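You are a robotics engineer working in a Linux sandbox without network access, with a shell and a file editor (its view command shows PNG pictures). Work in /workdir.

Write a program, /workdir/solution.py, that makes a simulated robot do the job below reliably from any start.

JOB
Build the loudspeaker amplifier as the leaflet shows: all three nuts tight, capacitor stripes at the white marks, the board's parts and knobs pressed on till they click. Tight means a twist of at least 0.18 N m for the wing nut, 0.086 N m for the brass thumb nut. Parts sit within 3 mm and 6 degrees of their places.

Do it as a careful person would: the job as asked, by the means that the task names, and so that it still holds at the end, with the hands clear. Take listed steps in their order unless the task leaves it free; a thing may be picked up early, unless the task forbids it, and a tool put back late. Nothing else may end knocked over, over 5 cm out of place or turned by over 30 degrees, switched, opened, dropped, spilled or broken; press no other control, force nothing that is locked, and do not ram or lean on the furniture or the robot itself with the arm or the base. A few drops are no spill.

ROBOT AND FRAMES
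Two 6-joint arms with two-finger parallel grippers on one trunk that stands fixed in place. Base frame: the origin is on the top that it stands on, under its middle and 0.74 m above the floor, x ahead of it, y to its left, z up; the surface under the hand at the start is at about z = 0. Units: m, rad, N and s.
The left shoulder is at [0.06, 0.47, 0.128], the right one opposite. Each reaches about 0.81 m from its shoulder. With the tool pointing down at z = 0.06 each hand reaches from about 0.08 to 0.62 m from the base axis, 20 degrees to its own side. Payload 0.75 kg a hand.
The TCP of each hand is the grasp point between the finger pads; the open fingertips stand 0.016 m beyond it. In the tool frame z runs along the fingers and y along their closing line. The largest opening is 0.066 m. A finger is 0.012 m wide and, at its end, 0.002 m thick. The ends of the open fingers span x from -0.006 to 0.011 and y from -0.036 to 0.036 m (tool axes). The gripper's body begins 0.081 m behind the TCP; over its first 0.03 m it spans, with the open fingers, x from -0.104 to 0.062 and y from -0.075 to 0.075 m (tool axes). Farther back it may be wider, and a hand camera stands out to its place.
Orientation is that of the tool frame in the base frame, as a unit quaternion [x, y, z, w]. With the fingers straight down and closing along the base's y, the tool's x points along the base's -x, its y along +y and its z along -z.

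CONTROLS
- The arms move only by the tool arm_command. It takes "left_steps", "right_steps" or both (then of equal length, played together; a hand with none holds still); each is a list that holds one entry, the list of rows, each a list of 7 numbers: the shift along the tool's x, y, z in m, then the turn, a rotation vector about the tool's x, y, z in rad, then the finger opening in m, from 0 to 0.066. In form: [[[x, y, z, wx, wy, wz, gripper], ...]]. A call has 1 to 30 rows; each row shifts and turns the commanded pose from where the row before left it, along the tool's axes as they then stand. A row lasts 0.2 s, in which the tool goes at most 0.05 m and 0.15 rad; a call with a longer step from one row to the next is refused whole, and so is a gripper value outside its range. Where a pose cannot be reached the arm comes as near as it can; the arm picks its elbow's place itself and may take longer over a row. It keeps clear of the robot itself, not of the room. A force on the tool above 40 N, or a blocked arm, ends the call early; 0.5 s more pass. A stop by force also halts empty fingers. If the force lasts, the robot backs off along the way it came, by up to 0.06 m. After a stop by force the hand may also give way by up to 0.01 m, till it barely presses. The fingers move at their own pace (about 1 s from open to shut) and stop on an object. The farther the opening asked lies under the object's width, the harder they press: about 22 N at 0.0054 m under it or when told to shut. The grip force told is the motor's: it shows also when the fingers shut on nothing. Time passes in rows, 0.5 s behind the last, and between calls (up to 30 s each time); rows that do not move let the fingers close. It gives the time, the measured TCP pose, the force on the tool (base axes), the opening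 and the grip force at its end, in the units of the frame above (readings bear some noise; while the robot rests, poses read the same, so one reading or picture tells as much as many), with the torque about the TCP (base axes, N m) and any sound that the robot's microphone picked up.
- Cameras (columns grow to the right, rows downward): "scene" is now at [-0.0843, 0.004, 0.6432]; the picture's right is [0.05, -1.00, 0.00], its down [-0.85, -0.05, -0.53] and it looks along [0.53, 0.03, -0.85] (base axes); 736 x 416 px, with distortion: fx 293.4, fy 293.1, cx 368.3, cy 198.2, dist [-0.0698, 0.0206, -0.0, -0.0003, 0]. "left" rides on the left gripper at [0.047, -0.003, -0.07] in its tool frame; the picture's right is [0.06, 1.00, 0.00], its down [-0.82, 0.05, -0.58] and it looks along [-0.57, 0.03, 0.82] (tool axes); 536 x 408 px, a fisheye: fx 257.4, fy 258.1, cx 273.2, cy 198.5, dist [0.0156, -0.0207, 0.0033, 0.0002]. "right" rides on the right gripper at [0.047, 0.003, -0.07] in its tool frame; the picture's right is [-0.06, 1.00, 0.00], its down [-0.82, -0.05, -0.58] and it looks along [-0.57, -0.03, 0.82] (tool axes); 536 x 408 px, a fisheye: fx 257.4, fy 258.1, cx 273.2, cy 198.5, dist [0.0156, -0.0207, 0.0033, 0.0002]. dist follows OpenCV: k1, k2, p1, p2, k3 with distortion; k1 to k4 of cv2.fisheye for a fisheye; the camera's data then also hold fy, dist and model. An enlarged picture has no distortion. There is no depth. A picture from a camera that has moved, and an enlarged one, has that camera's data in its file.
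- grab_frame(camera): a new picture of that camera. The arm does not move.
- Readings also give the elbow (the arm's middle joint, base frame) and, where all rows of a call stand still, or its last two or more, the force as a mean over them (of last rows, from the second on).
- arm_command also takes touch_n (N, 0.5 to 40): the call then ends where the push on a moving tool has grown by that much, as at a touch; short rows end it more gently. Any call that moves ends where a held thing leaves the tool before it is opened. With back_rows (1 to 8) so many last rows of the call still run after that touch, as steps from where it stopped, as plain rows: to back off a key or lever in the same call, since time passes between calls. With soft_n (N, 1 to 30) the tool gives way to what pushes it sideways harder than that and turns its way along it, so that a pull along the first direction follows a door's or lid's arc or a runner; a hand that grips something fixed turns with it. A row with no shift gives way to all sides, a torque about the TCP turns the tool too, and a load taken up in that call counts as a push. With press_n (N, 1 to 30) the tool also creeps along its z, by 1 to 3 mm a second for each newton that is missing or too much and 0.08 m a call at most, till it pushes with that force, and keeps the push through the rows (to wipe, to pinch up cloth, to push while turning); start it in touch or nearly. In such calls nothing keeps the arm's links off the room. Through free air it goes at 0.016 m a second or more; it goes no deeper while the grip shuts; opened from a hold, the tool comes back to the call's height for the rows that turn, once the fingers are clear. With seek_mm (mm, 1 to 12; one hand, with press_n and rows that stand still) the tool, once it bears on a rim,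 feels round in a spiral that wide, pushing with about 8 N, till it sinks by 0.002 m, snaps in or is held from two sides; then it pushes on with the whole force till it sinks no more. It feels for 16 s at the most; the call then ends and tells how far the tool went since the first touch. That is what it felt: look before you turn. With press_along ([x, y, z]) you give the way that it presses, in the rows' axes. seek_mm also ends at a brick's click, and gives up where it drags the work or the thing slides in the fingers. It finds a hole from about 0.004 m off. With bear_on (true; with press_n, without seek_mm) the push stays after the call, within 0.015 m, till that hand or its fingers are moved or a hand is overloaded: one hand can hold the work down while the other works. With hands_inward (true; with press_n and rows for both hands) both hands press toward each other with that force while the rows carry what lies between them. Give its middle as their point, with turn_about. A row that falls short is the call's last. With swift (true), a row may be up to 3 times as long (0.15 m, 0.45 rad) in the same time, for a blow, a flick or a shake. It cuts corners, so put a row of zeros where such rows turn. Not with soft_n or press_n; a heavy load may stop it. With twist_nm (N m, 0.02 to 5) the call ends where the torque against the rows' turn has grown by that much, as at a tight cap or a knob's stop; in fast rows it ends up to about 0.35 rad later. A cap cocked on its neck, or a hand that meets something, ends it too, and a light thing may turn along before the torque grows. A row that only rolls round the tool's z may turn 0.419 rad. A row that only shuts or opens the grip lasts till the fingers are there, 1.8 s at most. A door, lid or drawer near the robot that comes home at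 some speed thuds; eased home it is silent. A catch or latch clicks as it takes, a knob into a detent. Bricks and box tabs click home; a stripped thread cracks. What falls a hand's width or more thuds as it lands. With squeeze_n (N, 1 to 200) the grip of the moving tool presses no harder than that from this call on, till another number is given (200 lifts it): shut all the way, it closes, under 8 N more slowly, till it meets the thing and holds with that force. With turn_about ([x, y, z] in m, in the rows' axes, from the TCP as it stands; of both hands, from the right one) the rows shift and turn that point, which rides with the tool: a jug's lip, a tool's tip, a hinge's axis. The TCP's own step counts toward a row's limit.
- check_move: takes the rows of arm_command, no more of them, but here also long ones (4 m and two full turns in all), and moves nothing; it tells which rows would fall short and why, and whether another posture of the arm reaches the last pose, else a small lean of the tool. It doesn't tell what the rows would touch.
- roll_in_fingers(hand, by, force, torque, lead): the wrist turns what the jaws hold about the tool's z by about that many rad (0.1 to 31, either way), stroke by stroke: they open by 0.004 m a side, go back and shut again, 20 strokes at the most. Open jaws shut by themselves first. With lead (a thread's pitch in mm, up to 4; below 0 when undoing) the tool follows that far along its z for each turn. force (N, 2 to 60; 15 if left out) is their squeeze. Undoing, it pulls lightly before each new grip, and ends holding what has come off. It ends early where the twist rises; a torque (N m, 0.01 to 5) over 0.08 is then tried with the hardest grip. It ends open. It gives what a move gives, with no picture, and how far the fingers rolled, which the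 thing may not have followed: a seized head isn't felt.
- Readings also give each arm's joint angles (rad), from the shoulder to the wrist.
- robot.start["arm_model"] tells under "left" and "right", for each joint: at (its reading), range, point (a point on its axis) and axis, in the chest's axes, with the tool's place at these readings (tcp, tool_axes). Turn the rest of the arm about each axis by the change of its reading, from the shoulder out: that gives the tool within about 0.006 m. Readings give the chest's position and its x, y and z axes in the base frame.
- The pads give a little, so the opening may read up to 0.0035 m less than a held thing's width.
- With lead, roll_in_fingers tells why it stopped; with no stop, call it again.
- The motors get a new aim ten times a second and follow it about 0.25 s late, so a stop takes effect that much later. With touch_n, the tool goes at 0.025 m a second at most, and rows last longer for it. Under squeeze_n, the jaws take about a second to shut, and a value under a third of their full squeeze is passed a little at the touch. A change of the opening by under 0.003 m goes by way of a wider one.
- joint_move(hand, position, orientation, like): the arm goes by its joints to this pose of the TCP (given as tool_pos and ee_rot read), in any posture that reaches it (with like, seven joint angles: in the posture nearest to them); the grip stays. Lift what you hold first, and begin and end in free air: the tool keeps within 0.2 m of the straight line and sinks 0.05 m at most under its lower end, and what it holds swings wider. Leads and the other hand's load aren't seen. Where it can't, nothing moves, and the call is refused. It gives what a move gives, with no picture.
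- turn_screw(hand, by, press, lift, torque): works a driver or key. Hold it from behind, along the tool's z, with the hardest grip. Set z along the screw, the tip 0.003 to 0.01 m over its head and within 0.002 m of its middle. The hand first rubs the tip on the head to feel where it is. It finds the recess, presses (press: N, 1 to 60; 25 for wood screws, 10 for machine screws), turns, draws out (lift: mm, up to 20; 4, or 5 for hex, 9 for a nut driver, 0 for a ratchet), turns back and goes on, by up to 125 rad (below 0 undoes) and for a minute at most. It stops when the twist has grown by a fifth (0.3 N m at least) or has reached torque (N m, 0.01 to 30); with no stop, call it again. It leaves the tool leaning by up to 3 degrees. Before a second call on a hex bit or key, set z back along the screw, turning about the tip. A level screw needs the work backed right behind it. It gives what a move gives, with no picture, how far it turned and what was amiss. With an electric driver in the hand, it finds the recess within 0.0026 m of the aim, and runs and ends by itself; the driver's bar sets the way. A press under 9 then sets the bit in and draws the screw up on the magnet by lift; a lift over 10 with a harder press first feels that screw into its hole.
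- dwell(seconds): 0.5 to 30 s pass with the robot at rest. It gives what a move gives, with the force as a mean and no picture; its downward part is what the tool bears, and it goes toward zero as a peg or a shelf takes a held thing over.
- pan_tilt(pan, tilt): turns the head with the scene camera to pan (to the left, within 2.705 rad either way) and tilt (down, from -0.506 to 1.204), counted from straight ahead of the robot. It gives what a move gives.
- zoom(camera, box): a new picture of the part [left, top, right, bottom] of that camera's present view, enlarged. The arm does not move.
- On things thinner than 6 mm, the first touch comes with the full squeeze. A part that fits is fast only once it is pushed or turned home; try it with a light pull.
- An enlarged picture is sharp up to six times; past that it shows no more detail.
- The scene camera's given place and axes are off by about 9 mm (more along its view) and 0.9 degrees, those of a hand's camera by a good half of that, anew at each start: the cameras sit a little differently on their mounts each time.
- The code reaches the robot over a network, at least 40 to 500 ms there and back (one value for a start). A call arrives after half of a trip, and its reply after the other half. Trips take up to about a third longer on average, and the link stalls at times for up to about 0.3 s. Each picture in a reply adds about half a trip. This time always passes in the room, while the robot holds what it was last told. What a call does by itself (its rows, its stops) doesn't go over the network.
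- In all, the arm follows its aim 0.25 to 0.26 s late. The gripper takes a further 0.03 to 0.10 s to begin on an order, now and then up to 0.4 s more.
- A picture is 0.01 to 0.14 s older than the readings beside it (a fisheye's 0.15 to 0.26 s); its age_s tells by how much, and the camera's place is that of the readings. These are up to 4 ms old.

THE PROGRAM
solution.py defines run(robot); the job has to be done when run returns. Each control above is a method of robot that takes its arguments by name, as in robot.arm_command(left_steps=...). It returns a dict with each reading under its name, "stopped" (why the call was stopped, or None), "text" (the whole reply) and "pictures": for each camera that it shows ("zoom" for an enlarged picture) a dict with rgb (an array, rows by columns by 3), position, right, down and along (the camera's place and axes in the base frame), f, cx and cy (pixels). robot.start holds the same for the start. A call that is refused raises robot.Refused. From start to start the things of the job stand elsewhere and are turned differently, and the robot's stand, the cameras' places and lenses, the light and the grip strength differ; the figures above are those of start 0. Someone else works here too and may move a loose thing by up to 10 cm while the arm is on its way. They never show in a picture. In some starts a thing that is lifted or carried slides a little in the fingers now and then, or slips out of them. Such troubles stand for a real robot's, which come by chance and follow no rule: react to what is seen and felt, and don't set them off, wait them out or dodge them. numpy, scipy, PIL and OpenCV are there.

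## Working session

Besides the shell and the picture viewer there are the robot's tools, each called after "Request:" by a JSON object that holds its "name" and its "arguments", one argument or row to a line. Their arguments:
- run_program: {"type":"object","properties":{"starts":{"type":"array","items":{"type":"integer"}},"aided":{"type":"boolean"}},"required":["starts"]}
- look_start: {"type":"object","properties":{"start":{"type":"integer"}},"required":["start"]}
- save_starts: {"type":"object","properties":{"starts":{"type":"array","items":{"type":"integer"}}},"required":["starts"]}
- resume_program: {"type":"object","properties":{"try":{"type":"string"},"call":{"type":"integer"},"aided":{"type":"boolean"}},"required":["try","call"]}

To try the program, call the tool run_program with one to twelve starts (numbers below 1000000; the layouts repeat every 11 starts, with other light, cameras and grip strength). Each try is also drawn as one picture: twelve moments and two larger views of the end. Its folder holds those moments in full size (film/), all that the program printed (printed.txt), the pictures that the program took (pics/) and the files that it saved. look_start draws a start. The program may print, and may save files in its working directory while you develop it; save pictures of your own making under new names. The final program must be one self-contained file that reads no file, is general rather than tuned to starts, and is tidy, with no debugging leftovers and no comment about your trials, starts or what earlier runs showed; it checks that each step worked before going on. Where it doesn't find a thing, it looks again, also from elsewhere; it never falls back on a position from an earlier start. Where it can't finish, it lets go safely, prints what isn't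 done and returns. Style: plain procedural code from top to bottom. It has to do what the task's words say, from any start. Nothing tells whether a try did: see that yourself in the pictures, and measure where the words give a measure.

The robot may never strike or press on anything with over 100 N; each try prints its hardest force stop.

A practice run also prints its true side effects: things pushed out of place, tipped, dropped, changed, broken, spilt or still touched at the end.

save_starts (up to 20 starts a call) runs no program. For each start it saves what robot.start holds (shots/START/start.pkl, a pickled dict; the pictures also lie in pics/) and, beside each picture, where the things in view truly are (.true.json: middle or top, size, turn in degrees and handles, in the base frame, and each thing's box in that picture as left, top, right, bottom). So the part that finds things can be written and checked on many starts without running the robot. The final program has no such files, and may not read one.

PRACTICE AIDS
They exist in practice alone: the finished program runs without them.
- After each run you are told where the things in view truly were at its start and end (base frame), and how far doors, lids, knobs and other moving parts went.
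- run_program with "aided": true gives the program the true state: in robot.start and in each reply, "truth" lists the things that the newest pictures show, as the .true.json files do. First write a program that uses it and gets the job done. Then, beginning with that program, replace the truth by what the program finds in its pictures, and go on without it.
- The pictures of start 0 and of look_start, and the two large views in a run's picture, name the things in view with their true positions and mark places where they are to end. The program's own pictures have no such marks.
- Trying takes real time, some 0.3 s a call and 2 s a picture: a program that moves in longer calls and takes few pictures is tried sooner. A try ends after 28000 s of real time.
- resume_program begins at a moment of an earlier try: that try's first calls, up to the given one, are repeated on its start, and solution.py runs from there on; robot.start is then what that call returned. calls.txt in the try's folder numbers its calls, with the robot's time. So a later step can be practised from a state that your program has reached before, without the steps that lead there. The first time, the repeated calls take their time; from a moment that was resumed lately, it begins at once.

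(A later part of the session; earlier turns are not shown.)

```bash
cd /workdir; cat src/f_arms.py src/g_clearance.py
```

```text
# ---------------------------------------------------------------- the arms

SHOULDERS = {'left': np.array([0.06, 0.47, 0.128]), 'right': np.array([0.06, -0.47, 0.128])}
JOINTS_LOW = np.array([-2.6, -1.1, 0.5, -2.0, 0.3, -2.88])
JOINTS_HIGH = np.array([2.6, 1.17, 2.9, 2.0, 2.14, 2.88])
WIDEST, SHUT = 0.066, 0.0007
ARMS = {}


def turned(axis, angle):
    c, s, zero = np.cos(angle), np.sin(angle), 0 * angle
    rows = [[c, zero, s], [zero, zero + 1, zero], [-s, zero, c]] if axis == 'y' else [[c, -s, zero], [s, c, zero], [zero, zero, zero + 1]]
    return np.moveaxis(np.array(rows), (0, 1), (-2, -1))


def links(hand, joints):
    """The ideal arm's tool pose, and the places of its upper arm's corner, its elbow and its wrist."""
    q = np.moveaxis(joints, -1, 0)
    upper = turned('z', q[0]) @ turned('y', q[1])
    fore = upper @ turned('y', q[2])
    corner = SHOULDERS[hand] + 0.3 * upper[..., 2]
    elbow = corner + 0.0595 * upper[..., 0]
    wrist = elbow + 0.3 * fore[..., 2]
    pose = np.zeros(joints.shape[:-1] + (4, 4))
    pose[..., :3, :3] = fore @ turned('z', q[3]) @ turned('y', q[4]) @ turned('z', q[5])
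    pose[..., :3, 3], pose[..., 3, 3] = wrist + 0.2 * pose[..., :3, 2], 1
    return pose, corner, elbow, wrist


def ideal_joints(hand, pose):
    """The ideal arm's joint angles for a tool pose; out of reach, those of the arm stretched towards it."""
    x, y, z = np.moveaxis(pose[..., :3, 3] - 0.2 * pose[..., :3, 2] - SHOULDERS[hand], -1, 0)
    upper, kink = np.hypot(0.0595, 0.3), np.arctan2(0.0595, 0.3)
    bend = np.arccos(np.clip((x * x + y * y + z * z - upper ** 2 - 0.09) / (0.6 * upper), -1, 1))
    waist = np.arctan2(y, x)
    shoulder = np.arctan2(np.hypot(x, y), z) - np.arctan2(0.3 * np.sin(bend), upper + 0.3 * np.cos(bend)) - kink
    rest = np.swapaxes(turned('z', waist) @ turned('y', shoulder + bend + kink), -1, -2) @ pose[..., :3, :3]
    return np.stack([waist, shoulder, bend + kink, np.arctan2(rest[..., 1, 2], rest[..., 0, 2]),
                     np.arccos(np.clip(rest[..., 2, 2], -1, 1)), np.arctan2(rest[..., 2, 1], -rest[..., 2, 0])], -1)


def tool_pose(hand, joints=None):
    """Where the fingers truly are at these joint readings (or at the latest ones)."""
    arm = ARMS[hand]
    return arm['base'] @ links(hand, (arm['joints'] if joints is None else joints) + arm['offsets'])[0] @ arm['tool']


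def joints_for(hand, pose):
    arm = ARMS[hand]
    return ideal_joints(hand, inv(arm['base']) @ pose @ inv(arm['tool'])) - arm['offsets']


def within_limits(hand, joints):
    true = joints + ARMS[hand]['offsets']
    return ((true > JOINTS_LOW) & (true < JOINTS_HIGH)).all(-1)


def read_pose(reply, hand):
    return frame(Rotation.from_quat(reply[hand + '_ee_rot']).as_matrix(), reply[hand + '_tool_pos'])


def take_readings(reply):
    for hand, arm in ARMS.items():
        if hand + '_tool_pos' in reply:
            arm.update(joints=ideal_joints(hand, read_pose(reply, hand)), width=reply[hand + '_width'])


def call(control, **arguments):
    try:
        reply = getattr(WORLD['robot'], control)(**arguments)
    except WORLD['robot'].Refused as refusal:
        raise RuntimeError(str(refusal))
    take_readings(reply)
    WORLD['clicked'] |= any(sound in str(reply.get('heard')) for sound in ('snap', 'click'))
    note_call(control, arguments, reply)  # DBG
    return reply


def aim_for(hand, joints, way):
    """The pose to command so that joints which sag and drag, having last moved this way, end at these readings."""
    reach = 0.3 * np.sin(joints[1]) + 0.06 * np.cos(joints[1]) + 0.3 * np.sin(joints[1] + joints[2]) - 0.4
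    sag = np.array([0, -6 - 60 * reach, 1 + 35 * reach, 0, -2, 0])
    drag = np.array([2.5, 11 + 20 * reach, 7, 2.8, 3.2, 3.2])
    return links(hand, joints + (sag + way * drag) / 1000)[0]


def row_between(start, end, opening):
    step = inv(start) @ end
    return [*map(float, step[:3, 3]), *map(float, rotation_vector(step)), float(opening)]


def send(hand, rows, **options):
    """Runs rows on one arm, and keeps track of the pose that it is told to hold."""
    arm = ARMS[hand]
    reply = call('arm_command', **{hand + '_steps': [rows]}, **options)
    for row in rows:
        arm['aim'] = arm['aim'] @ frame(rotation(row[3:6]), row[:3])
    if reply['stopped'] or 'press_n' in options:
        arm.update(aim=links(hand, arm['joints'])[0], way=np.zeros(6), loaded=True)
    return reply


def follow(hand, path, rest=0, bearing=False):
    """Moves through joint readings, a row for each, and then rests so many rows. With bearing, it may end against something."""
    arm = ARMS[hand]
    for first in range(0, len(path), 26):
        part = np.vstack([arm['joints'], path[first:first + 26]])
        if not arm['loaded']:
            arm['aim'] = aim_for(hand, part[0], arm['way'])
        aim, rows, arm['loaded'] = arm['aim'], [], bearing
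        for index in range(1, len(part)):
            change = part[min(index + 2, len(part) - 1)] - part[max(index - 3, 0)]
            arm['way'] = np.sign(change) * (abs(change) > 0.0005)
            goal = aim_for(hand, part[index], arm['way'])
            rows.append(row_between(aim, goal, arm['opening']))
            aim = goal
        rows += [row_between(aim, aim, arm['opening'])] * (rest if first + 26 >= len(path) else 0)
        stopped = send(hand, split_rows(rows))['stopped']
        if stopped:
            raise RuntimeError(stopped)


def split_rows(rows):
    """Divides the rows that are longer than a row may be."""
    short = []
    for *step, opening in rows:
        parts = int(max(norm(step[:3]) / 0.049, norm(step[3:]) / 0.149)) + 1
        short += [[value / parts for value in step] + [opening]] * parts
    return short[:30]


def glide(hand, goal, speed=0.05, rest=0, bearing=False):
    """Moves the tool along a straight line."""
    start = tool_pose(hand)
    twist = twist_between(start, goal)
    count = int(max(norm(twist[:3]) / (0.2 * speed), norm(twist[3:]) / 0.1)) + 1
    poses = np.array([nudged(start, twist * (index + 1) / count) for index in range(count)])
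    follow(hand, joints_for(hand, poses), rest, bearing)


def by_wrist(hand, joints, point, miss):
    """The readings at which the wrist alone has moved a point of the tool by a miss (x, y and turn about the vertical)."""
    poses = tool_pose(hand, joints + 1e-4 * np.eye(7, 6)[3:])
    slopes = [np.r_[(moved(pose, point) - moved(poses[3], point))[:2], twist_between(poses[3], pose)[5]] for pose in poses[:3]]
    return joints + np.r_[0, 0, 0, 1e-4 * np.linalg.lstsq(np.transpose(slopes), miss, rcond=0.02)[0]]


def miss_of(pose, goal, point):
    return np.r_[moved(goal, point) - moved(pose, point), twist_between(pose, goal)[5]]


def lower_onto(hand, goal, point, heights, tolerance):
    """Comes down on a pose from these heights, so that a point of the tool (in its frame) ends on its place.

    The large joints stick when they turn back, so they only go down, and the wrist makes up for the miss sideways.
    It stops short where the hand bears on something.
    """
    arm = ARMS[hand]
    glide(hand, raised(goal, heights[0]), 0.025)
    glide(hand, raised(goal, heights[1]), 0.012)
    for index, height in enumerate([*heights[2:], *[0] * 6]):
        miss = miss_of(tool_pose(hand), goal, point)
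        note('lower', -miss * 1000)  # DBG
        drop = min(miss[2] + height, 0) * (miss[2] + height < -1.2 * MM)
        if index >= len(heights) - 1 and not drop and norm(miss[:2]) < tolerance and abs(miss[3]) < 0.012:
            break
        joints = joints_for(hand, raised(tool_pose(hand), drop))
        joints = by_wrist(hand, joints, point, 0.8 * miss[[0, 1, 3]])
        follow(hand, np.linspace(arm['joints'], joints, int(-drop / (2 * MM)) + 2)[1:])
        if drop < -3.5 * MM and miss_of(tool_pose(hand), goal, point)[2] - miss[2] < -0.2 * drop:
            note('blocked', drop * 1000)  # DBG
            break


def roll(hand, angle, count, **options):
    """Turns the hand about its own axis in so many rows; with no angle, it stands still."""
    return send(hand, [[0.0] * 5 + [float(angle / count), float(ARMS[hand]['opening'])]] * count, **options)


def press(hand, force, count, **options):
    """Pushes straight down with a force (N) for so many rows."""
    return roll(hand, 0, count, press_n=force, press_along=[-float(value) for value in tool_pose(hand)[2, :3]], **options)


def steer(hand, path, **options):
    """Commands joint readings, a row for each, with no allowance for drag; at the present ones, that takes the load off."""
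    arm = ARMS[hand]
    aims = [arm['aim']] + [aim_for(hand, joints, 0) for joints in path]
    arm.update(way=np.zeros(6), loaded=True)
    return send(hand, split_rows([row_between(start, end, arm['opening']) for start, end in zip(aims, aims[1:])]), **options)


def set_grip(hand, opening):
    ARMS[hand]['opening'] = min(opening, WIDEST)
    return roll(hand, 0, 2)


def raised(pose, height):
    return shift(z=height) @ pose


# ---------------------------------------------------------------- keeping clear

def body_balls():
    """Balls (x, y, z, radius in the tool frame) round the gripper's body, with a margin."""
    balls = [(x, y, -93, 20) for x in (-17, 17) for y in np.linspace(-63, 63, 7)]
    balls += [(x, y, z, 19) for x, z in ((-103, -115), (-85, -122), (-68, -132), (-45, -125)) for y in (-12, 12)]
    return np.array(balls + [(51, 0, -89, 17), (-12, 0, -125, 36), (0, 0, -165, 34), (0, 0, -200, 36)]) * MM


def finger_balls():
    """Balls that fill one finger, with y counted from its tip's inner face."""
    balls = []
    for z in (15.3, 12.5, 9, 4.5, -1.5, -9, -18, -30):
        inner, outer = 0.1 * (16 - z), 1.4 + 0.45 * (16 - z)
        low, high, radius = -1.9 - 0.365 * (16 - z), 8.05 + 0.195 * (16 - z), (outer - inner) / 2
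        count = int((high - low - 2 * radius) / (radius + 2)) + 2
        balls += [(x, inner + radius, z, radius) for x in np.linspace(low + radius, high - radius, count)]
    return np.array(balls + [(x, 20, z, 14) for x in (-16, 0, 16) for z in (-50, -68)]) * MM


BODY_BALLS, FINGER_BALLS = body_balls(), finger_balls()
FAR = 0.033


def hand_balls(opening, held=None):
    fingers = FINGER_BALLS + [0, opening / 2, 0, 0]
    balls = [BODY_BALLS, fingers, fingers * [1, -1, 1, 1]]
    if held:
        shape = SHAPES[held['kind']]
        points = moved(held['grip'], shape['point'][::len(shape['point']) // 50])
        balls.append(np.c_[points, np.zeros(len(points))])
    return np.vstack(balls)


def bulk(thing):
    """Solids, in the base frame, that enclose a loose thing."""
    kind, pose = thing['kind'], thing['pose']
    solids = [solid for solid in SOLIDS[kind] if solid[1][:, 2].max() > 0.005 or solid[1][:, 2].min() < 0]
    if kind != 'board':
        low, high = SHAPES[kind]['low'] / MM, SHAPES[kind]['high'] / MM
        upright_round = (PARTS[kind][2] == 0 or kind == 'capacitor') and abs(pose[2, 2]) > 0.99
        solids = [box('side', 0, 0, *(high - low)[:2], low[2], high[2], high[1] * upright_round)]
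    return [(paint, moved(pose, corners), radius) for paint, corners, radius in solids]


def room(but=None, margin=2.5 * MM):
    """All that a hand could hit, grown by a margin; fingertips may graze the surfaces that things rest on."""
    solids = [box('side', 300, 0, 2000, 2000, -100, 0)] + WORLD['obstacles']
    solids += [(paint, moved(WORLD[kind], corners), radius) for kind in FIXTURES[1:] for paint, corners, radius in SOLIDS[kind]]
    solids += [solid for thing in WORLD['things'] if thing is not but and thing['pose'] is not None for solid in bulk(thing)]
    shape = shape_of(solids, None)
    offset = shape['offset'] + margin
    offset[:, 1] -= margin + 1.3 * MM
    return dict(shape, offset=offset, radius=np.where(shape['radius'] > 0, shape['radius'] + margin, 10.0))


def gaps(hand, joints, balls, space):
    """For each posture and each ball of the hand and the arm: its centre and its distance from the nearest solid, up to FAR."""
    arm = ARMS[hand]
    pose, corner, elbow, wrist = links(hand, joints + arm['offsets'])
    pose = arm['base'] @ pose @ arm['tool']
    limbs = [SHOULDERS[hand] + (corner - SHOULDERS[hand]) * share for share in (0.6, 0.8, 1)]
    limbs += [elbow + (wrist - elbow) * share for share in np.linspace(0, 0.85, 6)]
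    centres = np.concatenate([balls[:, :3] @ np.swapaxes(pose[:, :3, :3], 1, 2) + pose[:, None, :3, 3],
                              moved(arm['base'], np.stack(limbs, 1))], 1).astype(np.float32)
    radii = np.r_[balls[:, 3], np.full(len(limbs), 0.042)]
    reach = np.tile(radii.astype(np.float32), len(joints)) + FAR
    order = np.argsort(centres[..., 2].ravel() - reach)
    (x, y, z), reach = centres.reshape(-1, 3)[order].T.copy(), reach[order]
    bottom, distance = z - reach, reach.copy()
    for normal, offset, middle, radius, corners in zip(*(space[key] for key in ('normal', 'offset', 'middle', 'radius', 'corners'))):
        low, high = corners.min(0), corners.max(0)
        end = np.searchsorted(bottom, np.float32(high[2]))
        use = np.nonzero((abs(x[:end] - np.float32(low[0] + high[0]) / 2) < reach[:end] + np.float32(high[0] - low[0]) / 2)
                         & (abs(y[:end] - np.float32(low[1] + high[1]) / 2) < reach[:end] + np.float32(high[1] - low[1]) / 2))[0]
        away = (normal @ [x[use], y[use], z[use]] - offset[:, None]).max(0)
        distance[use] = np.minimum(distance[use], np.maximum(away, np.hypot(x[use] - middle[0], y[use] - middle[1]) - radius))
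    distance[order] = distance.copy()
    return centres, distance.reshape(len(joints), -1) - radii


def sweep(hand, corners, pace=0.033):
    """Joint readings along straight lines between postures, so close that the tool moves at most pace at a time.

    A nearly straight arm goes slower, as its joints' friction then reads as a great force.
    """
    path = []
    for start, end in zip(corners, corners[1:]):
        shares = np.linspace(0, 1, 9)
        poses = links(hand, start + np.outer(shares, end - start))[0]
        travel = norm(np.diff(poses[:, :3, 3], axis=0), axis=1).max()
        turn = norm(np.diff(poses[:, :3, :3], axis=0), axis=(1, 2)).max() / np.sqrt(2)
        slowness = np.interp(np.linspace(start[2], end[2], 8), (0.65, 1.1), (3.5, 1))
        rows = np.r_[0, np.cumsum(slowness)] * (max(travel, turn * 0.27) / pace + 1e-9)
        path += list(start + np.outer(np.interp(np.linspace(0, rows[-1], int(rows[-1]) + 2)[1:], rows, shares), end - start))


def is_low(hand):
    """Whether the hand, or what it holds, is close to something."""
    arm = ARMS[hand]
    return gaps(hand, arm['joints'][None], hand_balls(max(arm['width'], 0), arm['held']), room(arm['held'], 0.0))[1].min() < 0.018


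def route(hand, goal):
    """Postures by way of which the arm gets to the goal with room to spare, or None."""
    arm = ARMS[hand]
    start, space = arm['joints'], room(arm['held'], 0.0)
    balls = hand_balls(max(arm['opening'], arm['width']), arm['held'])
    lifts = [np.array([0, shoulder, elbow, 0, 0, 0]) for shoulder, elbow in
             ((0, 0), (-0.05, 0), (0, -0.15), (-0.12, 0), (0.1, -0.4), (-0.22, 0), (0.25, -0.7), (-0.35, 0), (-0.4, 0.3))]
    ways = [[start, goal]] + [[start, start + lifts[a], goal + lifts[b], goal]
                              for a, b in sorted(np.ndindex(len(lifts), len(lifts)), key=sum)[1:]]
    rest = joints_for(hand, rest_pose(hand))
    ways += [[start, start + lifts[a], rest, goal + lifts[b], goal] for a in (3, 4) for b in (3, 4)]
    best, best_slack = None, -0.012
    for way in ways:
        if any(arm['offsets'][2] + corner[2] < 0.3 for corner in way[1:-1]) or arm['offsets'][2] + goal[2] < 0.21:
            continue
        centres, gap = gaps(hand, np.vstack([start, sweep(hand, way, 0.016)]), balls, space)
        needed = np.minimum(*(gap[end] - 0.002 + 0.3 * norm(centres - centres[end], axis=2) for end in (0, -1)))
        slack = (gap - np.minimum(needed, 0.02)).min()
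        if slack > best_slack:
            best, best_slack = way, slack
        if slack >= 0:
            break
    note('route', hand, best and len(best), round(best_slack * 1000, 1))  # DBG
    return best


def rest_pose(hand):
    side = np.sign(SHOULDERS[hand][1])
    return shift(0.28, 0.43 * side, 0.31) @ about_y(np.pi)


def travel(hand, pose, rest=1):
    """Takes the tool through free air to a pose; the other arm makes way first."""
    for other in ARMS:
        if other != hand:
            park(other)
    drive(hand, pose, rest)


def park(hand):
    if norm(tool_pose(hand)[:3, 3] - rest_pose(hand)[:3, 3]) > 0.03:
        drive(hand, rest_pose(hand), 0)


def drive(hand, pose, rest):
    way = route(hand, joints_for(hand, pose))
    if way is None:
        raise RuntimeError('there is no clear way for the arm')
    follow(hand, sweep(hand, way), rest)
```

```bash
cd /workdir; cat src/h_sight.py
```

```text
# ---------------------------------------------------------------- taking pictures

def camera_pose(data):
    left, _, right = np.linalg.svd(np.array([data['right'], data['down'], data['along']]).T)
    return frame(left @ right, data['position'])


def enlarged(camera, left, top, width, height):
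    data = call('zoom', camera=camera, box=[float(value) for value in (left, top, left + width, top + height)])['pictures']['zoom']
    return dict(rgb=data['rgb'], f=data['f'], centre=np.array([data['cx'], data['cy']]) - 0.5, pose=camera_pose(data))


def scene_picture(points):
    """A sharp picture from the head of the part of the bench that holds these points, pieced from enlargements."""
    lens = WORLD['scene lens']
    seen = moved(inv(camera_pose(lens)), points)
    matrix = np.array([[lens['f'], 0, lens['cx']], [0, lens['fy'], lens['cy']], [0, 0, 1]])
    spots = cv2.projectPoints(seen, np.zeros(3), np.zeros(3), matrix, np.array(lens['dist'], float))[0][:, 0]
    whole = np.array(lens['rgb'].shape[1::-1])
    size = whole * max(1 / 6, lens['f'] / 1750)
    low, high = np.clip(spots.min(0), 0, whole - size), np.clip(spots.max(0) - size, 0, whole - size)
    starts = [np.linspace(a, max(a, b), int(np.ceil(max(b - a, 0) / (0.96 * side))) + 1) for a, b, side in zip(low, high, size)]
    tiles = [enlarged('scene', left, top, *size) for top in starts[1] for left in starts[0]]
    f = min(tile['f'] for tile in tiles)
    centre = f * np.max([tile['centre'] / tile['f'] for tile in tiles], 0)
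    width, height = (centre + f * np.max([(whole - tile['centre']) / tile['f'] for tile in tiles], 0)).astype(int)
    rgb = np.full((height, width, 3), (150, 120, 90), np.uint8)
    for tile in tiles:
        scale = f / tile['f']
        cv2.warpAffine(tile['rgb'], np.c_[scale * np.eye(2), centre - scale * tile['centre']], (int(width), int(height)),
                       rgb, cv2.INTER_LINEAR, cv2.BORDER_TRANSPARENT)
    return dict(rgb=rgb, f=f, centre=centre, pose=WORLD['scene fix'] @ tiles[0]['pose'], gain=WORLD['scene gain'])


def hand_picture(hand, points=None, margin=12):
    """A picture from a hand's camera, enlarged to these points (or a wide one)."""
    arm = ARMS[hand]
    lens = arm['lens']
    low, high = lens['cx'] - np.array([170, 170 + lens['cx'] - lens['cy']]), np.array([lens['cx'] + 170, lens['cy'] + 150])
    if points is not None:
        seen = moved(inv(tool_pose(hand) @ arm['mount']), points)
        spots = [lens['cx'], lens['cy']] + unit(seen[:, :2]) * lens['f'] * np.arctan2(norm(seen[:, :2], axis=1), seen[:, 2])[:, None]
        low, high = np.clip(spots.min(0) - margin, [60, 0], [400, 300]), np.clip(spots.max(0) + margin, [130, 70], [476, 380])
    side = np.clip((high - low).max(), 90, 360)
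    picture = enlarged(hand, *np.clip((low + high - side) / 2, [40, 0], [496 - side, 408 - side]), side, side)
    arm['joints'] = ideal_joints(hand, picture['pose'] @ inv(arm['told mount']))
    picture.update(pose=tool_pose(hand) @ arm['mount'], gain=arm['gain'])
    note_picture(hand, picture)  # DBG
    return picture


def corners_of(shape, pose, margin=0.0):
    return moved(pose, np.where(np.indices((2, 2, 2)).reshape(3, -1).T, shape['low'] - margin, shape['high'] + margin))


def fingers_of(hand):
    return shape_of(finger_solids(max(ARMS[hand]['width'], 0.0)), 0.5, -20), tool_pose(hand)


def held_by(hand):
    held = ARMS[hand]['held']
    return [(SHAPES[held['kind']], tool_pose(hand) @ held['grip'])] if held else []


def spread_about(point, pose, shifts, turns, axes=np.eye(3)):
    """A belief about a pose whose spreads hold at a point away from its origin."""
    lever = np.eye(6)
    lever[:3, 3:] = np.cross(np.eye(3), point - pose[:3, 3]).T
    return lever.T @ spread(shifts, turns, axes) @ lever


# ---------------------------------------------------------------- getting to know the arms

def wake(robot):
    WORLD.update(robot=robot, things=[], obstacles=[], misses=[], clicked=False, dice=np.random.default_rng(0))
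    for hand in SHOULDERS:
        lens = robot.start['pictures'][hand]
        mount = inv(read_pose(robot.start, hand)) @ camera_pose(lens)
        ARMS[hand] = {'lens': lens, 'told mount': mount, 'mount': mount, 'gain': np.full(3, 1 / 255, np.float32),
                      'base': np.eye(4), 'offsets': np.zeros(6), 'tool': np.eye(4), 'way': np.zeros(6),
                      'aim': np.eye(4), 'loaded': False, 'opening': WIDEST, 'held': None, 'views': []}
    take_readings(robot.start)


def find_mount(hand):
    """Finds how the hand's camera sits, from the fingers that it sees."""
    arm = ARMS[hand]
    belief, worst = spread(4, 0.35), 1.0
    for opening, spans in ((WIDEST, (40, 30, 20, 10, 5, 3, 2)), (0.03, (8, 5, 3, 2))):
        set_grip(hand, opening)
        shape, pose = fingers_of(hand)
        picture = hand_picture(hand, moved(pose, [(0, y, z) for y in (-0.04, 0.04) for z in (0.016, -0.015)]))
        picture['pose'] = arm['mount']
        found = fit(picture, shape, np.eye(4), belief, spans=spans)
        arm['mount'] = inv(found['pose']) @ arm['mount']
        belief, worst = belief + found['weight'] / 4, min(worst, found['score'])
    note('mount', hand, round(worst, 2), (twist_between(arm['told mount'], arm['mount']) * 1000).round(1))  # DBG
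    set_grip(hand, WIDEST)
    return worst > 0.45


def view_poses(hand, area, reach, count):
    """Varied poses, well clear of everything, from which the hand's camera sees the ground within reach (x, y) of a frame."""
    poses, dice = [], WORLD['dice']
    for _ in range(600):
        target = moved(area, [*dice.uniform(-1, 1, 2) * reach, 0])
        outward = np.arctan2(*(target - SHOULDERS[hand])[1::-1])
        pose = (about_z(outward) @ frame(rotation([dice.uniform(-0.6, 0.6), dice.uniform(-0.75, 0.25), 0]))
                @ about_z(dice.uniform(-2.7, 2.7)) @ about_y(np.pi))
        camera = pose @ ARMS[hand]['mount']
        poses.append(shift(*target - camera[:3, 3] - camera[:3, 2] * dice.uniform(0.16, 0.27)) @ pose)
    poses = np.array(poses)
    joints = joints_for(hand, poses)
    sight = (poses @ ARMS[hand]['mount'])[:, 2, 2]
    good = within_limits(hand, joints) & (abs(joints[:, 3]) < 1.2) & (joints[:, 2] > 0.7) & (sight < -0.55)
    if not good.any():
        return []
    good[good] = gaps(hand, joints[good], hand_balls(WIDEST), room())[1].min(1) > 0.03
    chosen = list(np.nonzero(good)[0][:1])
    while len(chosen) < min(count, good.sum()):
        apart = norm((joints[:, None] - joints[chosen]) * [2, 2, 1.5, 1.2, 1.2, 0.4], axis=2).min(1)
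        chosen.append(np.argmax(apart * good))
    return poses[sorted(chosen, key=lambda index: joints[index, 5])]


def bench_view(hand, unsure):
    """Finds the tool's true pose from the chassis, the trays and the mat in a wide picture, and keeps it."""
    arm, chassis = ARMS[hand], WORLD['chassis']
    picture, loose = hand_picture(hand), things_in_place()
    shape, _ = fingers_of(hand)
    spot, paint, _ = faces(picture, SHAPES['chassis'], chassis, [fingers_of(hand)])
    columns, rows = spot[paint == PAINT['grey']].astype(int).T
    if len(rows) < 15:
        return
    picture['gain'] = white_balance(picture['rgb'][rows, columns])
    starts = [picture['pose']]
    if unsure:
        poses = search(picture, SHAPES['chassis'], [chassis @ about_z(a) for a in np.linspace(-0.09, 0.09, 7)], 0.04,
                       [fingers_of(hand)] + loose, 50)
        starts += [chassis @ inv(pose) @ picture['pose'] for pose in poses[:2]]
    best = dict(score=0.5)
    for camera in starts:
        for spans in ((16, 12, 9, 7, 5), (4, 3, 2)):
            found = fit(dict(picture, pose=camera), WORLD['bench'], np.eye(4), spread_about(chassis[:3, 3], np.eye(4), 15, 3),
                        loose + [(shape, camera @ inv(arm['mount']))], spans)
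            camera = inv(found['pose']) @ camera
        if found['score'] > best['score'] and found['count'] > 60:
            best = dict(found, pose=camera @ inv(arm['mount']), joints=arm['joints'], gain=picture['gain'])
    if 'joints' in best:
        floor = inv(spread_about(best['pose'][:3, 3], np.eye(4), 0.5, 0.08))
        arm['views'].append(dict(best, root=np.linalg.cholesky(inv(4 * inv(best['weight'] + np.eye(6)) + floor)).T))
        arm['gain'] = np.median([view['gain'] for view in arm['views']], 0)
    note('view', hand, round(best['score'], 2), 'joints' in best and (twist_between(tool_pose(hand), best['pose']) * 1000).round(1))  # DBG


def fit_arm(hand):
    """Sets the arm's errors (its joints' offsets, how it stands, how its fingers sit) to agree with the views."""
    arm = ARMS[hand]
    spreads = np.array([15, 10, 15, 30, 22, 40, 12, 12, 2, 3, 3, 0.1, 0.8, 0.6, 1.5, 3, 3, 2]) / 1000
    stand_point = shift(*SHOULDERS[hand])

    def misses(errors):
        scaled = errors * spreads
        arm.update(offsets=scaled[:6], base=nudged(stand_point, scaled[6:12]) @ inv(stand_point), tool=nudged(np.eye(4), scaled[12:]))
        each = [view['root'] @ twist_between(np.eye(4), view['pose'] @ inv(tool_pose(hand, view['joints']))) for view in arm['views']]
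        return np.concatenate([miss / (1 + (miss @ miss) / 30) ** 0.35 for miss in each] + [errors])

    arm['errors'] = least_squares(misses, arm.get('errors', np.zeros(18)), diff_step=None, max_nfev=15).x
    misses(arm['errors'])


def calibrate(hand):
    """Learns where the hand truly is for its readings, from views of the bench."""
    arm = ARMS[hand]
    for count in (9, 5, 5):
        for pose in view_poses(hand, WORLD['chassis'], (0.11, 0.05), count):
            if within_limits(hand, joints_for(hand, pose)) and route(hand, joints_for(hand, pose)):
                travel(hand, pose, rest=2)
                bench_view(hand, len(arm['views']) < 4)
            if arm['views']:
                fit_arm(hand)
        if len(arm['views']) >= 7:
            note('arm', hand, (arm['offsets'] * 1000).round(), arm['gain'] * 255)  # DBG
            return
    raise RuntimeError(f'the {hand} hand\'s camera does not find the chassis')


# ---------------------------------------------------------------- looking over the bench

def bench_picture():
    return scene_picture([(x, y, 0) for x in (-0.05, 0.3, 0.66) for y in (-0.42, 0.58)])


def survey():
    """Takes the arms out of the way and finds the fixtures and the parts from the head."""
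    for hand, arm in ARMS.items():
        follow(hand, sweep(hand, [arm['joints'], joints_for(hand, rest_pose(hand))]), 2)
    for pan, tilt in ((0.0, 1.0), (0.15, 0.9), (-0.1, 1.1)):
        call('pan_tilt', pan=pan, tilt=tilt)
        WORLD.update({'scene lens': call('grab_frame', camera='scene')['pictures']['scene'],
                      'scene fix': np.eye(4), 'scene gain': np.full(3, 1 / 255, np.float32)})
        picture = bench_picture()
        told = picture['pose']
        if find_fixtures(picture):
            WORLD.update({'scene fix': picture['pose'] @ inv(told), 'scene gain': picture['gain']})
            WORLD['things'] = [dict(kind=kind, pose=None, last=None, seat=None, done=False, fumbles=0, tries=0)
                               for kind in PARTS for _ in range(PARTS[kind][0])]
            find_things(picture)
            return
    raise RuntimeError('the chassis and the trays are not to be seen')


def loose_things(kind):
    held = [arm['held'] for arm in ARMS.values()]
    return [thing for thing in WORLD['things']
            if thing['kind'] == kind and thing['seat'] is None and not any(thing is one for one in held)]


def is_there(picture, thing):
    shape, pose = SHAPES[thing['kind']], thing['pose']
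    others = near(things_in_place(thing) + fixtures()[1:], pose[:3, 3], 0.06)
    return fit(picture, shape, pose, spread((2, 2, 0.7), (2, 2, 5)), others, (7, 5, 3, 2))['score'] > GOOD_SCORE


def find_things(picture):
    """Looks in a scene picture for each loose thing that is missing or isn't where it was."""
    hands = [(shape_of([box('side', -25, 0, 180, 150, -260, -70), box('side', 0, 0, 60, 130, -70, 16)], None), tool_pose(hand))
             for hand in ARMS]
    doubted = [thing for kind in PARTS for thing in loose_things(kind) if thing['pose'] is None or not is_there(picture, thing)]
    former = [(thing['kind'], thing['pose']) for thing in doubted if thing['pose'] is not None]
    for thing in doubted:
        thing.update(pose=None, last=thing['last'] if thing['pose'] is None else thing['pose'])
    for kind in PARTS:
        wanted = [thing for thing in doubted if thing['kind'] == kind]
        common = PARTS[kind][1] in ('black', 'grey', 'white') and any(thing['last'] is not None for thing in wanted)
        poses = [found['pose'] for found in find_kind(picture, kind, hands) if found['score'] > 0.45 * common] if wanted else []
        poses += [pose for one, pose in former if one == kind and all(norm((pose - new)[:3, 3]) > 0.015 for new in poses)]
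        for thing, pose in zip(wanted, poses):
            thing['pose'] = pose
        if wanted: note('found', kind, len(wanted), [pose[:3, 3].round(3) for pose in poses[:len(wanted)]])  # DBG


def look_over():
    """Takes the arms out of the way, and finds anew from the head what has moved."""
    for hand in ARMS:
        park(hand)
    picture = bench_picture()
    note_scene(picture)  # DBG
    for kind in FIXTURES[1:]:
        pose, others = WORLD[kind], things_in_place() + fixtures()[:1]
        found = fit(picture, SHAPES[kind], pose, spread((5, 5, 0.3), (0.1, 0.1, 2)), others, (16, 12, 8, 5, 3, 2))
        if found['edges'] < 0.3:
            wider = best_fit(picture, kind, [pose @ about_z(angle) for angle in np.radians(np.arange(-36, 37, 3))], 0.11,
                             spread((15, 15, 0.3), (0.1, 0.1, 3)), fixtures()[:1])
            wider = fit(picture, SHAPES[kind], wider['pose'], spread((5, 5, 0.3), (0.1, 0.1, 2)), others, (5, 3, 2))
            found = wider if wider['edges'] > found['edges'] + 0.1 else found
        note('fixture', kind, found['edges'], twist_between(pose, found['pose']) * 1000)  # DBG
        follow_fixture(kind, pose, found['pose'])
    find_things(picture)


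def hunt(thing):
    """Looks for a missing thing with the hands' cameras: from all sides where it was last, then over the whole bench."""
    last = (WORLD['mat'] if thing['last'] is None else thing['last'])[:3, 3] * [1, 1, 0]
    spots = [np.array([x, y, 0]) for x in (0.08, 0.23, 0.38, 0.52) for y in np.arange(-0.32, 0.5, 0.16)]
    best, enough = unseen(None), SURE_SCORE
    for spot, count in [(last, 5)] + [(spot, 1) for spot in sorted(spots, key=lambda spot: norm(spot - last))]:
        hand = min(ARMS, key=lambda hand: abs(norm(spot - SHOULDERS[hand]) - 0.4))
        ARMS[hand]['opening'] = WIDEST
        for pose in view_poses(hand, shift(*spot), (0.02, 0.02), count):
            if route(hand, joints_for(hand, pose)):
                travel(hand, pose, rest=2)
                picture = hand_picture(hand)
                best = max([best, *find_kind(picture, thing['kind'], [fingers_of(hand)], spot, 0.16)], key=lambda found: found['score'])
                note_fit('hunt', picture, [(SHAPES[thing['kind']], best['pose'])] if best['score'] else [])  # DBG
                if best['score'] > enough:
                    thing['pose'] = best['pose']
                    return
                enough = max(enough - 0.03, GOOD_SCORE)
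    raise RuntimeError(f'the {thing["kind"]} is not to be found')
```

```bash
cd /workdir; cat src/i_plan.py src/k_job.py
```

```text
# ---------------------------------------------------------------- choosing a hand, a grip and a place

# In the leaflet's order: what carries the part, its seats there, and how far above a seat it meets its guide (mm).
STEPS = {
    'pad': ('chassis', [(*BOLT, PLATE)], 47),
    'transformer': ('chassis', [(*BOLT, 11)], 44),
    'disc': ('chassis', [(*BOLT, 41)], 14),
    'wing nut': ('chassis', [(*BOLT, 44)], 11),
    'spacer': ('chassis', [(BOARD_MIDDLE + x, y, PLATE) for x, y in STUDS], 23),
    'board': ('chassis', [(BOARD_MIDDLE, 0, 22)], 11),
    'thumb nut': ('chassis', [(BOARD_MIDDLE + x, y, 22.6) for x, y in STUDS[:2]], 9.2),
    'capacitor': ('board', CAPACITOR_SEATS, 6),
    'sink': ('board', [SINK_SEAT], 6),
    'card': ('board', [CARD_SEAT], 6),
    'fuse': ('board', [FUSE_SEAT], 6),
    'red knob': ('board', KNOB_SEATS[:1], 10),
    'black knob': ('board', KNOB_SEATS[1:], 10),
}

# Where the pads hold a part, its widths for closing lines spaced evenly round it, and how low the fingertips may reach (mm).
GRIPS = {
    'pad': ((0, 0, 0), [56], -0.8),
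    'transformer': ((0, 0, 14), [58.5], 2),
    'disc': ((0, 0, 0), [44], -0.8),
    'wing nut': ((0, 0, 6.7), [13, 32] * 2, 1.2),
    'spacer': ((0, 0, 6.5), [12], 1.2),
    'board': ((-2, 2, 9), [21.7, 15.5] * 2, 4),
    'thumb nut': ((0, 0, 7.5), [16], 2),
    'capacitor': ((0, 0, 17), [22] * 12, 2),
    'fuse': ((0, 0, 7), [4.7, 18.8] * 2, 1.2),
    'card': ((0, 0, 16), [5.6, 38] * 2, 2),
    'sink': ((0, 0, 17), [14, 36] * 2, 2),
    'red knob': ((0, 0, 8.5), [17.7], 2),
    'black knob': ((0, 0, 8.5), [17.7], 2),
}
# For each nut: its thread's pitch (mm), the turn of a stroke (rad), and two readings of the twist (N m, with the wrist's
# friction): the one to stop at, and the least that shows it tight when the fingers slip on it before that.
NUTS = {'wing nut': (1.0, np.pi, 0.34, 0.28), 'thumb nut': (0.7, 4.2, 0.24, 0.125)}
# Where the first offers of a part to a bolt or stud aim (mm outwards, and sideways): a blocked arm drifts outwards.
OFFERS = ((-0.6, 0), (-0.6, 0), (-0.6, 1), (-0.6, -1))
PAD_POINT = np.array([3, 0, 12]) * MM
HOVER = 0.03
PLAY = 0.009
MOVE_COST = 1.5


def free_seats(kind):
    """The seats for this kind that are still empty, in the frame of what carries them."""
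    taken = [thing['seat'] for thing in WORLD['things'] if thing['kind'] == kind and thing['done']]
    return [shift(*np.array(place) * MM) for place in STEPS[kind][1]
            if all(norm(seat[:2, 3] - np.array(place[:2]) * MM) > MM for seat in taken)]


def grasps(kind):
    """The ways to hold a part: the tool's poses in the part's frame, and the widths between the fingers."""
    point, widths, floor = GRIPS[kind]
    poses, spans = [], []
    for index, pitch in ((index, pitch) for index in range(len(widths)) for pitch in np.radians(np.arange(-180, 180, 5))):
        pose = about_y(np.pi + pitch) @ shift(*-PAD_POINT)
        tips = moved(pose, [(-1.9 * MM, 0, 0.016), (8.05 * MM, 0, 0.016)]) / MM + [0, 0, point[2]]
        depth = max(widths[(index + len(widths) // 4) % len(widths)] / 2 - 0.8, 0)
        back = -np.sign(np.sin(pitch)) * min(0, depth - (-np.sign(np.sin(pitch)) * tips[:, 0]).max())
        up = max(0, floor - tips[:, 2].min()) - max(0, tips[:, 2].max() + 1 - SHAPES[kind]['high'][2] / MM) * (abs(pitch) > 1.6)
        poses.append(shift(*np.array(point) * MM) @ about_z(2 * np.pi * index / len(widths)) @ shift(back * MM, 0, up * MM) @ pose)
        spans.append(widths[index] * MM)
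    return np.array(poses), np.array(spans)


def reach_costs(hand, poses, holds, rise=HOVER, wrist=0.0):
    """How awkward each grasp of a part in each pose is for an arm, the room left aside; infinite where it can't be done."""
    upright = np.einsum('pk,gkc->pgc', poses[:, 2, :3], holds[:, :3, :3])
    where = np.nonzero((abs(upright[..., 1]) < 0.3) & (upright[..., 2] < 0) & (upright[..., 0] > -0.86) & (upright[..., 0] < 0.72))
    tools = poses[where[0]] @ holds[where[1]]
    cost = 0.4 * upright[where][:, 0] ** 2 + 10 * upright[where][:, 1] ** 2
    for height in (0, rise):
        joints = joints_for(hand, raised(tools, height)) + ARMS[hand]['offsets']
        spare = np.minimum(joints - JOINTS_LOW, JOINTS_HIGH - joints)
        cost += np.where(spare.min(1) > 0, 3 * (np.maximum(0.25 - spare, 0) ** 2).sum(1), np.inf)
    costs = np.full(upright.shape[:2], np.inf, np.float32)
    costs[where] = cost + 0.03 * joints[:, 3] ** 2 + 0.005 * (joints[:, 5] - wrist) ** 2 + 3 * np.maximum(0.9 - joints[:, 2], 0) ** 2
    return costs


def mind_room(hand, costs, poses, holds, openings, space):
    """Adds to the costs of grasps for lack of room."""
    for opening in set(openings):
        where = np.nonzero(np.isfinite(costs) & (openings == opening))
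        if len(where[0]):
            balls = hand_balls(min(opening, WIDEST))
            gap = gaps(hand, joints_for(hand, poses[where[0]] @ holds[where[1]]), balls, space)[1]
            body = np.minimum(gap[:, :len(BODY_BALLS)].min(1), gap[:, len(balls):].min(1))
            beside = gap[:, :len(balls)][:, balls[:, 2] < 0.005].min(1)
            lack = np.maximum(1 - body / 0.012, 0) + 0.4 * np.maximum(1 - beside / 0.005, 0) + np.maximum(-gap.min(1) / (0.7 * MM), 0)
            costs[where] += np.where(gap.min(1) > -3 * MM, lack, np.inf)


def free_spots(size, space):
    """Level spots with room for a part of this size: some that both arms get near, and some that are wide open."""
    spots = np.mgrid[0.06:0.52:0.015, -0.34:0.44:0.015, 0:1].reshape(3, -1).T
    spots = spots[in_work_area(spots)]
    spots[:, 2] = [level_at(spot) for spot in spots]
    clear = np.maximum((np.einsum('spc,nc->nsp', space['normal'][:, 2:], spots) - space['offset'][:, 2:]).max(2),
                       norm(spots[:, None, :2] - space['middle'][:, :2], axis=2) - space['radius'])
    clear = np.where(space['offset'][:, 1] > spots[:, 2:] + MM, clear, 1.0).min(1) - size
    strain = np.array([norm((spots - shoulder)[:, :2], axis=1) for shoulder in SHOULDERS.values()])
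    merit = np.minimum(clear, 0.03) + 0.1 * np.minimum(norm(spots[:, :2], axis=1), 0.22)
    chosen = []
    for count, excess in ((10, strain.max(0) - 0.54), (13, abs(strain[0] - 0.4) - 0.05), (16, abs(strain[1] - 0.4) - 0.05)):
        for index in np.argsort(0.3 * np.maximum(excess, 0) - merit):
            if len(chosen) < count and clear[index] > 0.006 and all(norm(spots[index] - spot) > 0.045 for spot in chosen):
                if all(abs(level_at(spots[index] + polar(size + 0.004, way, 0)) - spots[index, 2]) < MM for way in range(0, 360, 45)):
                    chosen.append(spots[index])
    return chosen


def resting_ways(kind):
    """The ways in which a part can be set down for a new grip; a round one lies with its y level."""
    ways = []
    for way in rest_poses(kind, 0.0):
        if way[2, 2] > 0.5:
            ways += [way @ spin for spin in spins(kind)]
        elif way[2, 2] > -0.5 and kind != 'wing nut':
            ways += [way @ about_z(roll) for roll in ((np.pi / 2, -np.pi / 2) if is_round(kind) else (0,))]
    return np.array(ways)


def is_round(kind):
    return len(set(GRIPS[kind][1])) == 1


def spins(kind):
    """The turns about its axis that leave a part looking the same."""
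    count = PARTS[kind][2] or 24
    return [about_z(2 * np.pi * index / count) for index in range(count)]


def seat_costs(hand, kind, goals, holds, openings, space):
    """How awkward each grasp is for putting the part on each seat."""
    lean = np.arccos(np.clip(-holds[:, 2, 2], -1, 1))
    entry = STEPS[kind][2] * MM
    goals = raised(goals, entry / 2 if kind in NUTS else 0.002 if kind in ('pad', 'disc') else 0.0)
    costs = reach_costs(hand, goals, holds, entry + 0.02, -2.0 * (kind in NUTS))
    costs += 25 * lean if kind in NUTS else 9 * lean ** 2 + 0.5 * (openings > 0.02) if kind == 'fuse' else 1.5 * lean ** 2
    mind_room(hand, costs, goals, holds, openings, space)
    return costs


def plan(thing, holder=None):
    """The next move for a part: straight to a seat, or to a resting place from which it gets there in the fewest moves.

    For a part that a hand holds already, the move starts from that grip; after many fumbles, it has to be set down first.
    After many tries, chance has a say in the grasp.
    """
    kind, space = thing['kind'], room(thing)
    pose = tool_pose(holder) @ thing['grip'] if holder else thing['pose']
    holds, widths = grasps(kind)
    lying = is_round(kind) and abs(pose[2, 2]) < 0.7
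    rolled = about_z(np.arctan2(-thing['grip'][1, 0], thing['grip'][1, 1]) if holder and is_round(kind) else
                     np.arctan2(pose[2, 1], pose[2, 0]) if lying else 0.0)
    ends = [np.eye(4)] + [shift(z=0.012) @ about_y(np.pi)] * int(kind == 'spacer' and lying)
    starts, ways = np.array([pose @ rolled @ end @ spin for end in ends for spin in spins(kind)]), resting_ways(kind)
    if kind == 'capacitor' or holder:
        holds, starts, ways = rolled @ holds, starts @ inv(rolled), ways @ inv(rolled)
    if holder:
        holds, widths = np.vstack([holds, inv(thing['grip'])[None]]), np.r_[widths, thing['width']]
        taking = np.full((len(ARMS), 1, len(holds)), np.inf)
        taking[list(ARMS).index(holder), 0, -1] = 0
    else:
        taking = np.array([reach_costs(hand, starts, holds) for hand in ARMS])
        for hand, costs in zip(ARMS, taking):
            mind_room(hand, costs, starts, holds, widths + PLAY, space)
        taking += WORLD['dice'].uniform(0, 0.3 * np.clip(thing['tries'] - 3, 0, 5), taking.shape)
    seats = [seat @ spin for seat in free_seats(kind) for spin in spins('thumb nut' if kind in NUTS else kind)]
    goals = pose_of(STEPS[kind][0]) @ np.array(seats)
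    seating = np.array([seat_costs(hand, kind, goals, holds, widths + 0.7 * PLAY, space) for hand in ARMS])
    if holder and thing['fumbles'] > (1 if STEPS[kind][0] == 'board' else len(OFFERS)):
        seating[..., -1] = np.inf
    spots = free_spots(SHAPES[kind]['size'], space) if (taking + seating.min(1)[:, None]).min() > MOVE_COST else []
    slots = [slot @ spin for slot in tray_seats(kind) for spin in spins(kind)
             if spots and kind == 'fuse' and thing['fumbles'] < 3 and not near(things_in_place(thing), slot[:3, 3], 0.008)]
    rests = np.array([shift(*spot) @ way for spot in spots for way in ways] + slots).reshape(-1, 4, 4)
    resting = np.array([reach_costs(hand, rests, holds) for hand in ARMS])
    checked = np.zeros(len(rests), bool)
    while True:
        onward, ahead = seating.min(1), np.full(len(rests), np.inf, np.float32)
        for _ in range(3 if spots else 0):
            ahead = np.minimum(ahead, MOVE_COST + (resting + onward[:, None]).min((0, 2)))
            onward = np.minimum(onward, (resting + ahead[:, None]).min(1))
        total = taking + onward[:, None]
        if np.isinf(total.min()):
            note('no plan', kind, pose[:3, 3].round(3), np.isfinite(taking).sum((1, 2)), np.isfinite(seating).sum((1, 2)), len(spots))  # DBG
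            return dict(cost=np.inf)
        arm, start, hold = np.unravel_index(total.argmin(), total.shape)
        move = dict(thing=thing, hand=list(ARMS)[arm], cost=float(total.min()), width=widths[hold], start=starts[start], hold=holds[hold])
        if seating[arm, :, hold].min() <= onward[arm, hold]:
            return dict(move, seat=seats[seating[arm, :, hold].argmin()], goal=goals[seating[arm, :, hold].argmin()])
        rest = (resting[arm, :, hold] + ahead).argmin()
        if checked[rest]:
            return dict(move, seat=None, goal=rests[rest], slot=rest >= len(rests) - len(slots))
        there = slice(rest - rest % len(ways), rest - rest % len(ways) + len(ways))
        for hand, costs in zip(ARMS, resting):
            mind_room(hand, costs[there], rests[there], holds, widths + PLAY, space)
        checked[there] = True


# ---------------------------------------------------------------- the job

def make_fast(thing):
    """Looks at a part that has been put on its seat, and counts it done or goes on with it. A nut that isn't seen is felt for."""
    hand, kind = thing['hand'], thing['kind']
    over = WORLD['chassis'] @ thing['over']
    if norm((tool_pose(hand) - over)[:3, 3]) > 0.012:
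        travel(hand, over, 2)
    seat, height = look_at_seated(hand, thing)
    if height is None and kind in NUTS and thing['felt']:
        height = 3 * MM
    if height is None:
        thing.update(pose=None, last=seat, seat=None)
        raise RuntimeError(f'the {kind} has not stayed on its seat')
    if thing['fast'] > 1 or height < ((3 if thing['fast'] else -9) if kind in NUTS else 8 if thing['fast'] else 5) * MM:
        thing['done'] = True
    elif kind in NUTS:
        screw_down(hand, thing, seat, min(max(height, 0), entry_of(kind, thing['seat']) - 4 * MM))
    else:
        note('NOT FAST', kind)  # DBG
        thing.update(pose=raised(seat, height), seat=None)


def advance(kind):
    """Takes the next step towards filling a seat for this kind of part."""
    checkpoint('advance ' + kind)  # DBG
    TN[:] = [kind.split()[0] if 'knob' not in kind else 'knob']  # DBG
    holder = next((hand for hand, arm in ARMS.items() if arm['held']), None)
    begun = [thing for thing in WORLD['things'] if thing['seat'] is not None and not thing['done']]
    known = [thing for thing in loose_things(kind) if thing['pose'] is not None]
    if begun:
        return make_fast(begun[0])
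    if holder:
        move = plan(ARMS[holder]['held'], holder)
    elif known:
        move = min((plan(thing) for thing in known), key=lambda move: move['cost'])
    else:
        return hunt(loose_things(kind)[0])
    if np.isinf(move['cost']):
        if holder:
            lay_down(holder)
        for thing in known:
            WORLD['misses'].append((kind, thing['pose']))
            thing['pose'] = None
        raise RuntimeError(f'no hand gets at the {kind}')
    note('MOVE', kind, move['hand'], move['cost'], 'seat' if move['seat'] is not None else 'rest', move['goal'][:3, 3], 'lean', np.degrees(np.arccos(-move['hold'][2, 2])), 'w', move['width'], holder)  # DBG
    if kind == 'board' and move['seat'] is not None and not holder:
        travel(move['hand'], raised(move['goal'] @ move['hold'], HOVER), 2)
        look_at_seat(move['hand'], 'chassis', move['seat'])
    if holder or take(move):
        set_down(move) if move['seat'] is None else put_on(move)


def recover(kind):
    """After a trouble: lets go of what shouldn't be held, lifts the hands clear, looks over the bench and sees what is on a seat."""
    for hand, arm in ARMS.items():
        thing = arm['held']
        if thing:
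            set_grip(hand, arm['opening'])
        if thing and (arm['width'] < SHUT or thing['seat'] is not None):
            arm['held'], thing['last'] = None, tool_pose(hand)
            thing['pose'] = None if thing['seat'] is None else pose_of(STEPS[thing['kind']][0]) @ thing['seat']
        if is_low(hand):
            withdraw(hand, 0.0 if arm['held'] else max(arm['opening'], arm['width'] + 0.7 * PLAY))
    look_over()
    for thing in loose_things(kind) if STEPS[kind][0] == 'chassis' else []:
        for seat in free_seats(kind) if thing['pose'] is not None else []:
            place = inv(WORLD['chassis'] @ seat) @ thing['pose']
            if norm(place[:2, 3]) < 4 * MM and abs(place[2, 2]) > 0.95 and kind in NUTS and 'over' in thing:
                thing.update(seat=seat, felt=True)
            elif norm(place[:3, 3]) < 4 * MM and place[2, 2] > 0.95 and kind not in NUTS:
                thing.update(pose=WORLD['chassis'] @ seat, seat=seat, done=True)


def build():
    """Goes through the leaflet's steps, and gives up on one only after many troubles."""
    for kind in STEPS:
        troubles, upset = 0, False
        for _ in range(30 * PARTS[kind][0]):
            if not free_seats(kind):
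                break
            try:
                if upset:
                    recover(kind)
                upset = False
                advance(kind)
            except RuntimeError as trouble:
                note('TROUBLE', kind, trouble)  # DBG
                troubles, upset = troubles + 1, True
                if troubles > 3 + PARTS[kind][0] and give_up(kind): break  # DBG
                if troubles > 6 + 2 * PARTS[kind][0]:
                    raise
            except Exception: troubles, upset = troubles + 1, crashed(troubles)  # DBG
            if overtime(): return  # DBG
        else:
            raise RuntimeError(f'the {kind} does not go on')


def stand_clear():
    for hand, arm in ARMS.items():
        if arm['held'] and arm['width'] > SHUT and arm['held']['seat'] is None:
            lay_down(hand)
        elif is_low(hand):
            withdraw(hand, max(arm['opening'], arm['width'] + 0.7 * PLAY))
        park(hand)


def run(robot):
    wake(robot)
    try:
        survey()
        for hand in ARMS:
            find_mount(hand)
            calibrate(hand)
        build()
    except RuntimeError as trouble:
        print('Stopped:', trouble)
    checkpoint('end')  # DBG
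    try:
        stand_clear()
    except RuntimeError as trouble:
        print('The hands could not be parked:', trouble)
    missing = [kind for kind in STEPS if free_seats(kind)]
    print('Not done: ' + ', '.join(missing) if missing else 'The amplifier is built.')
```

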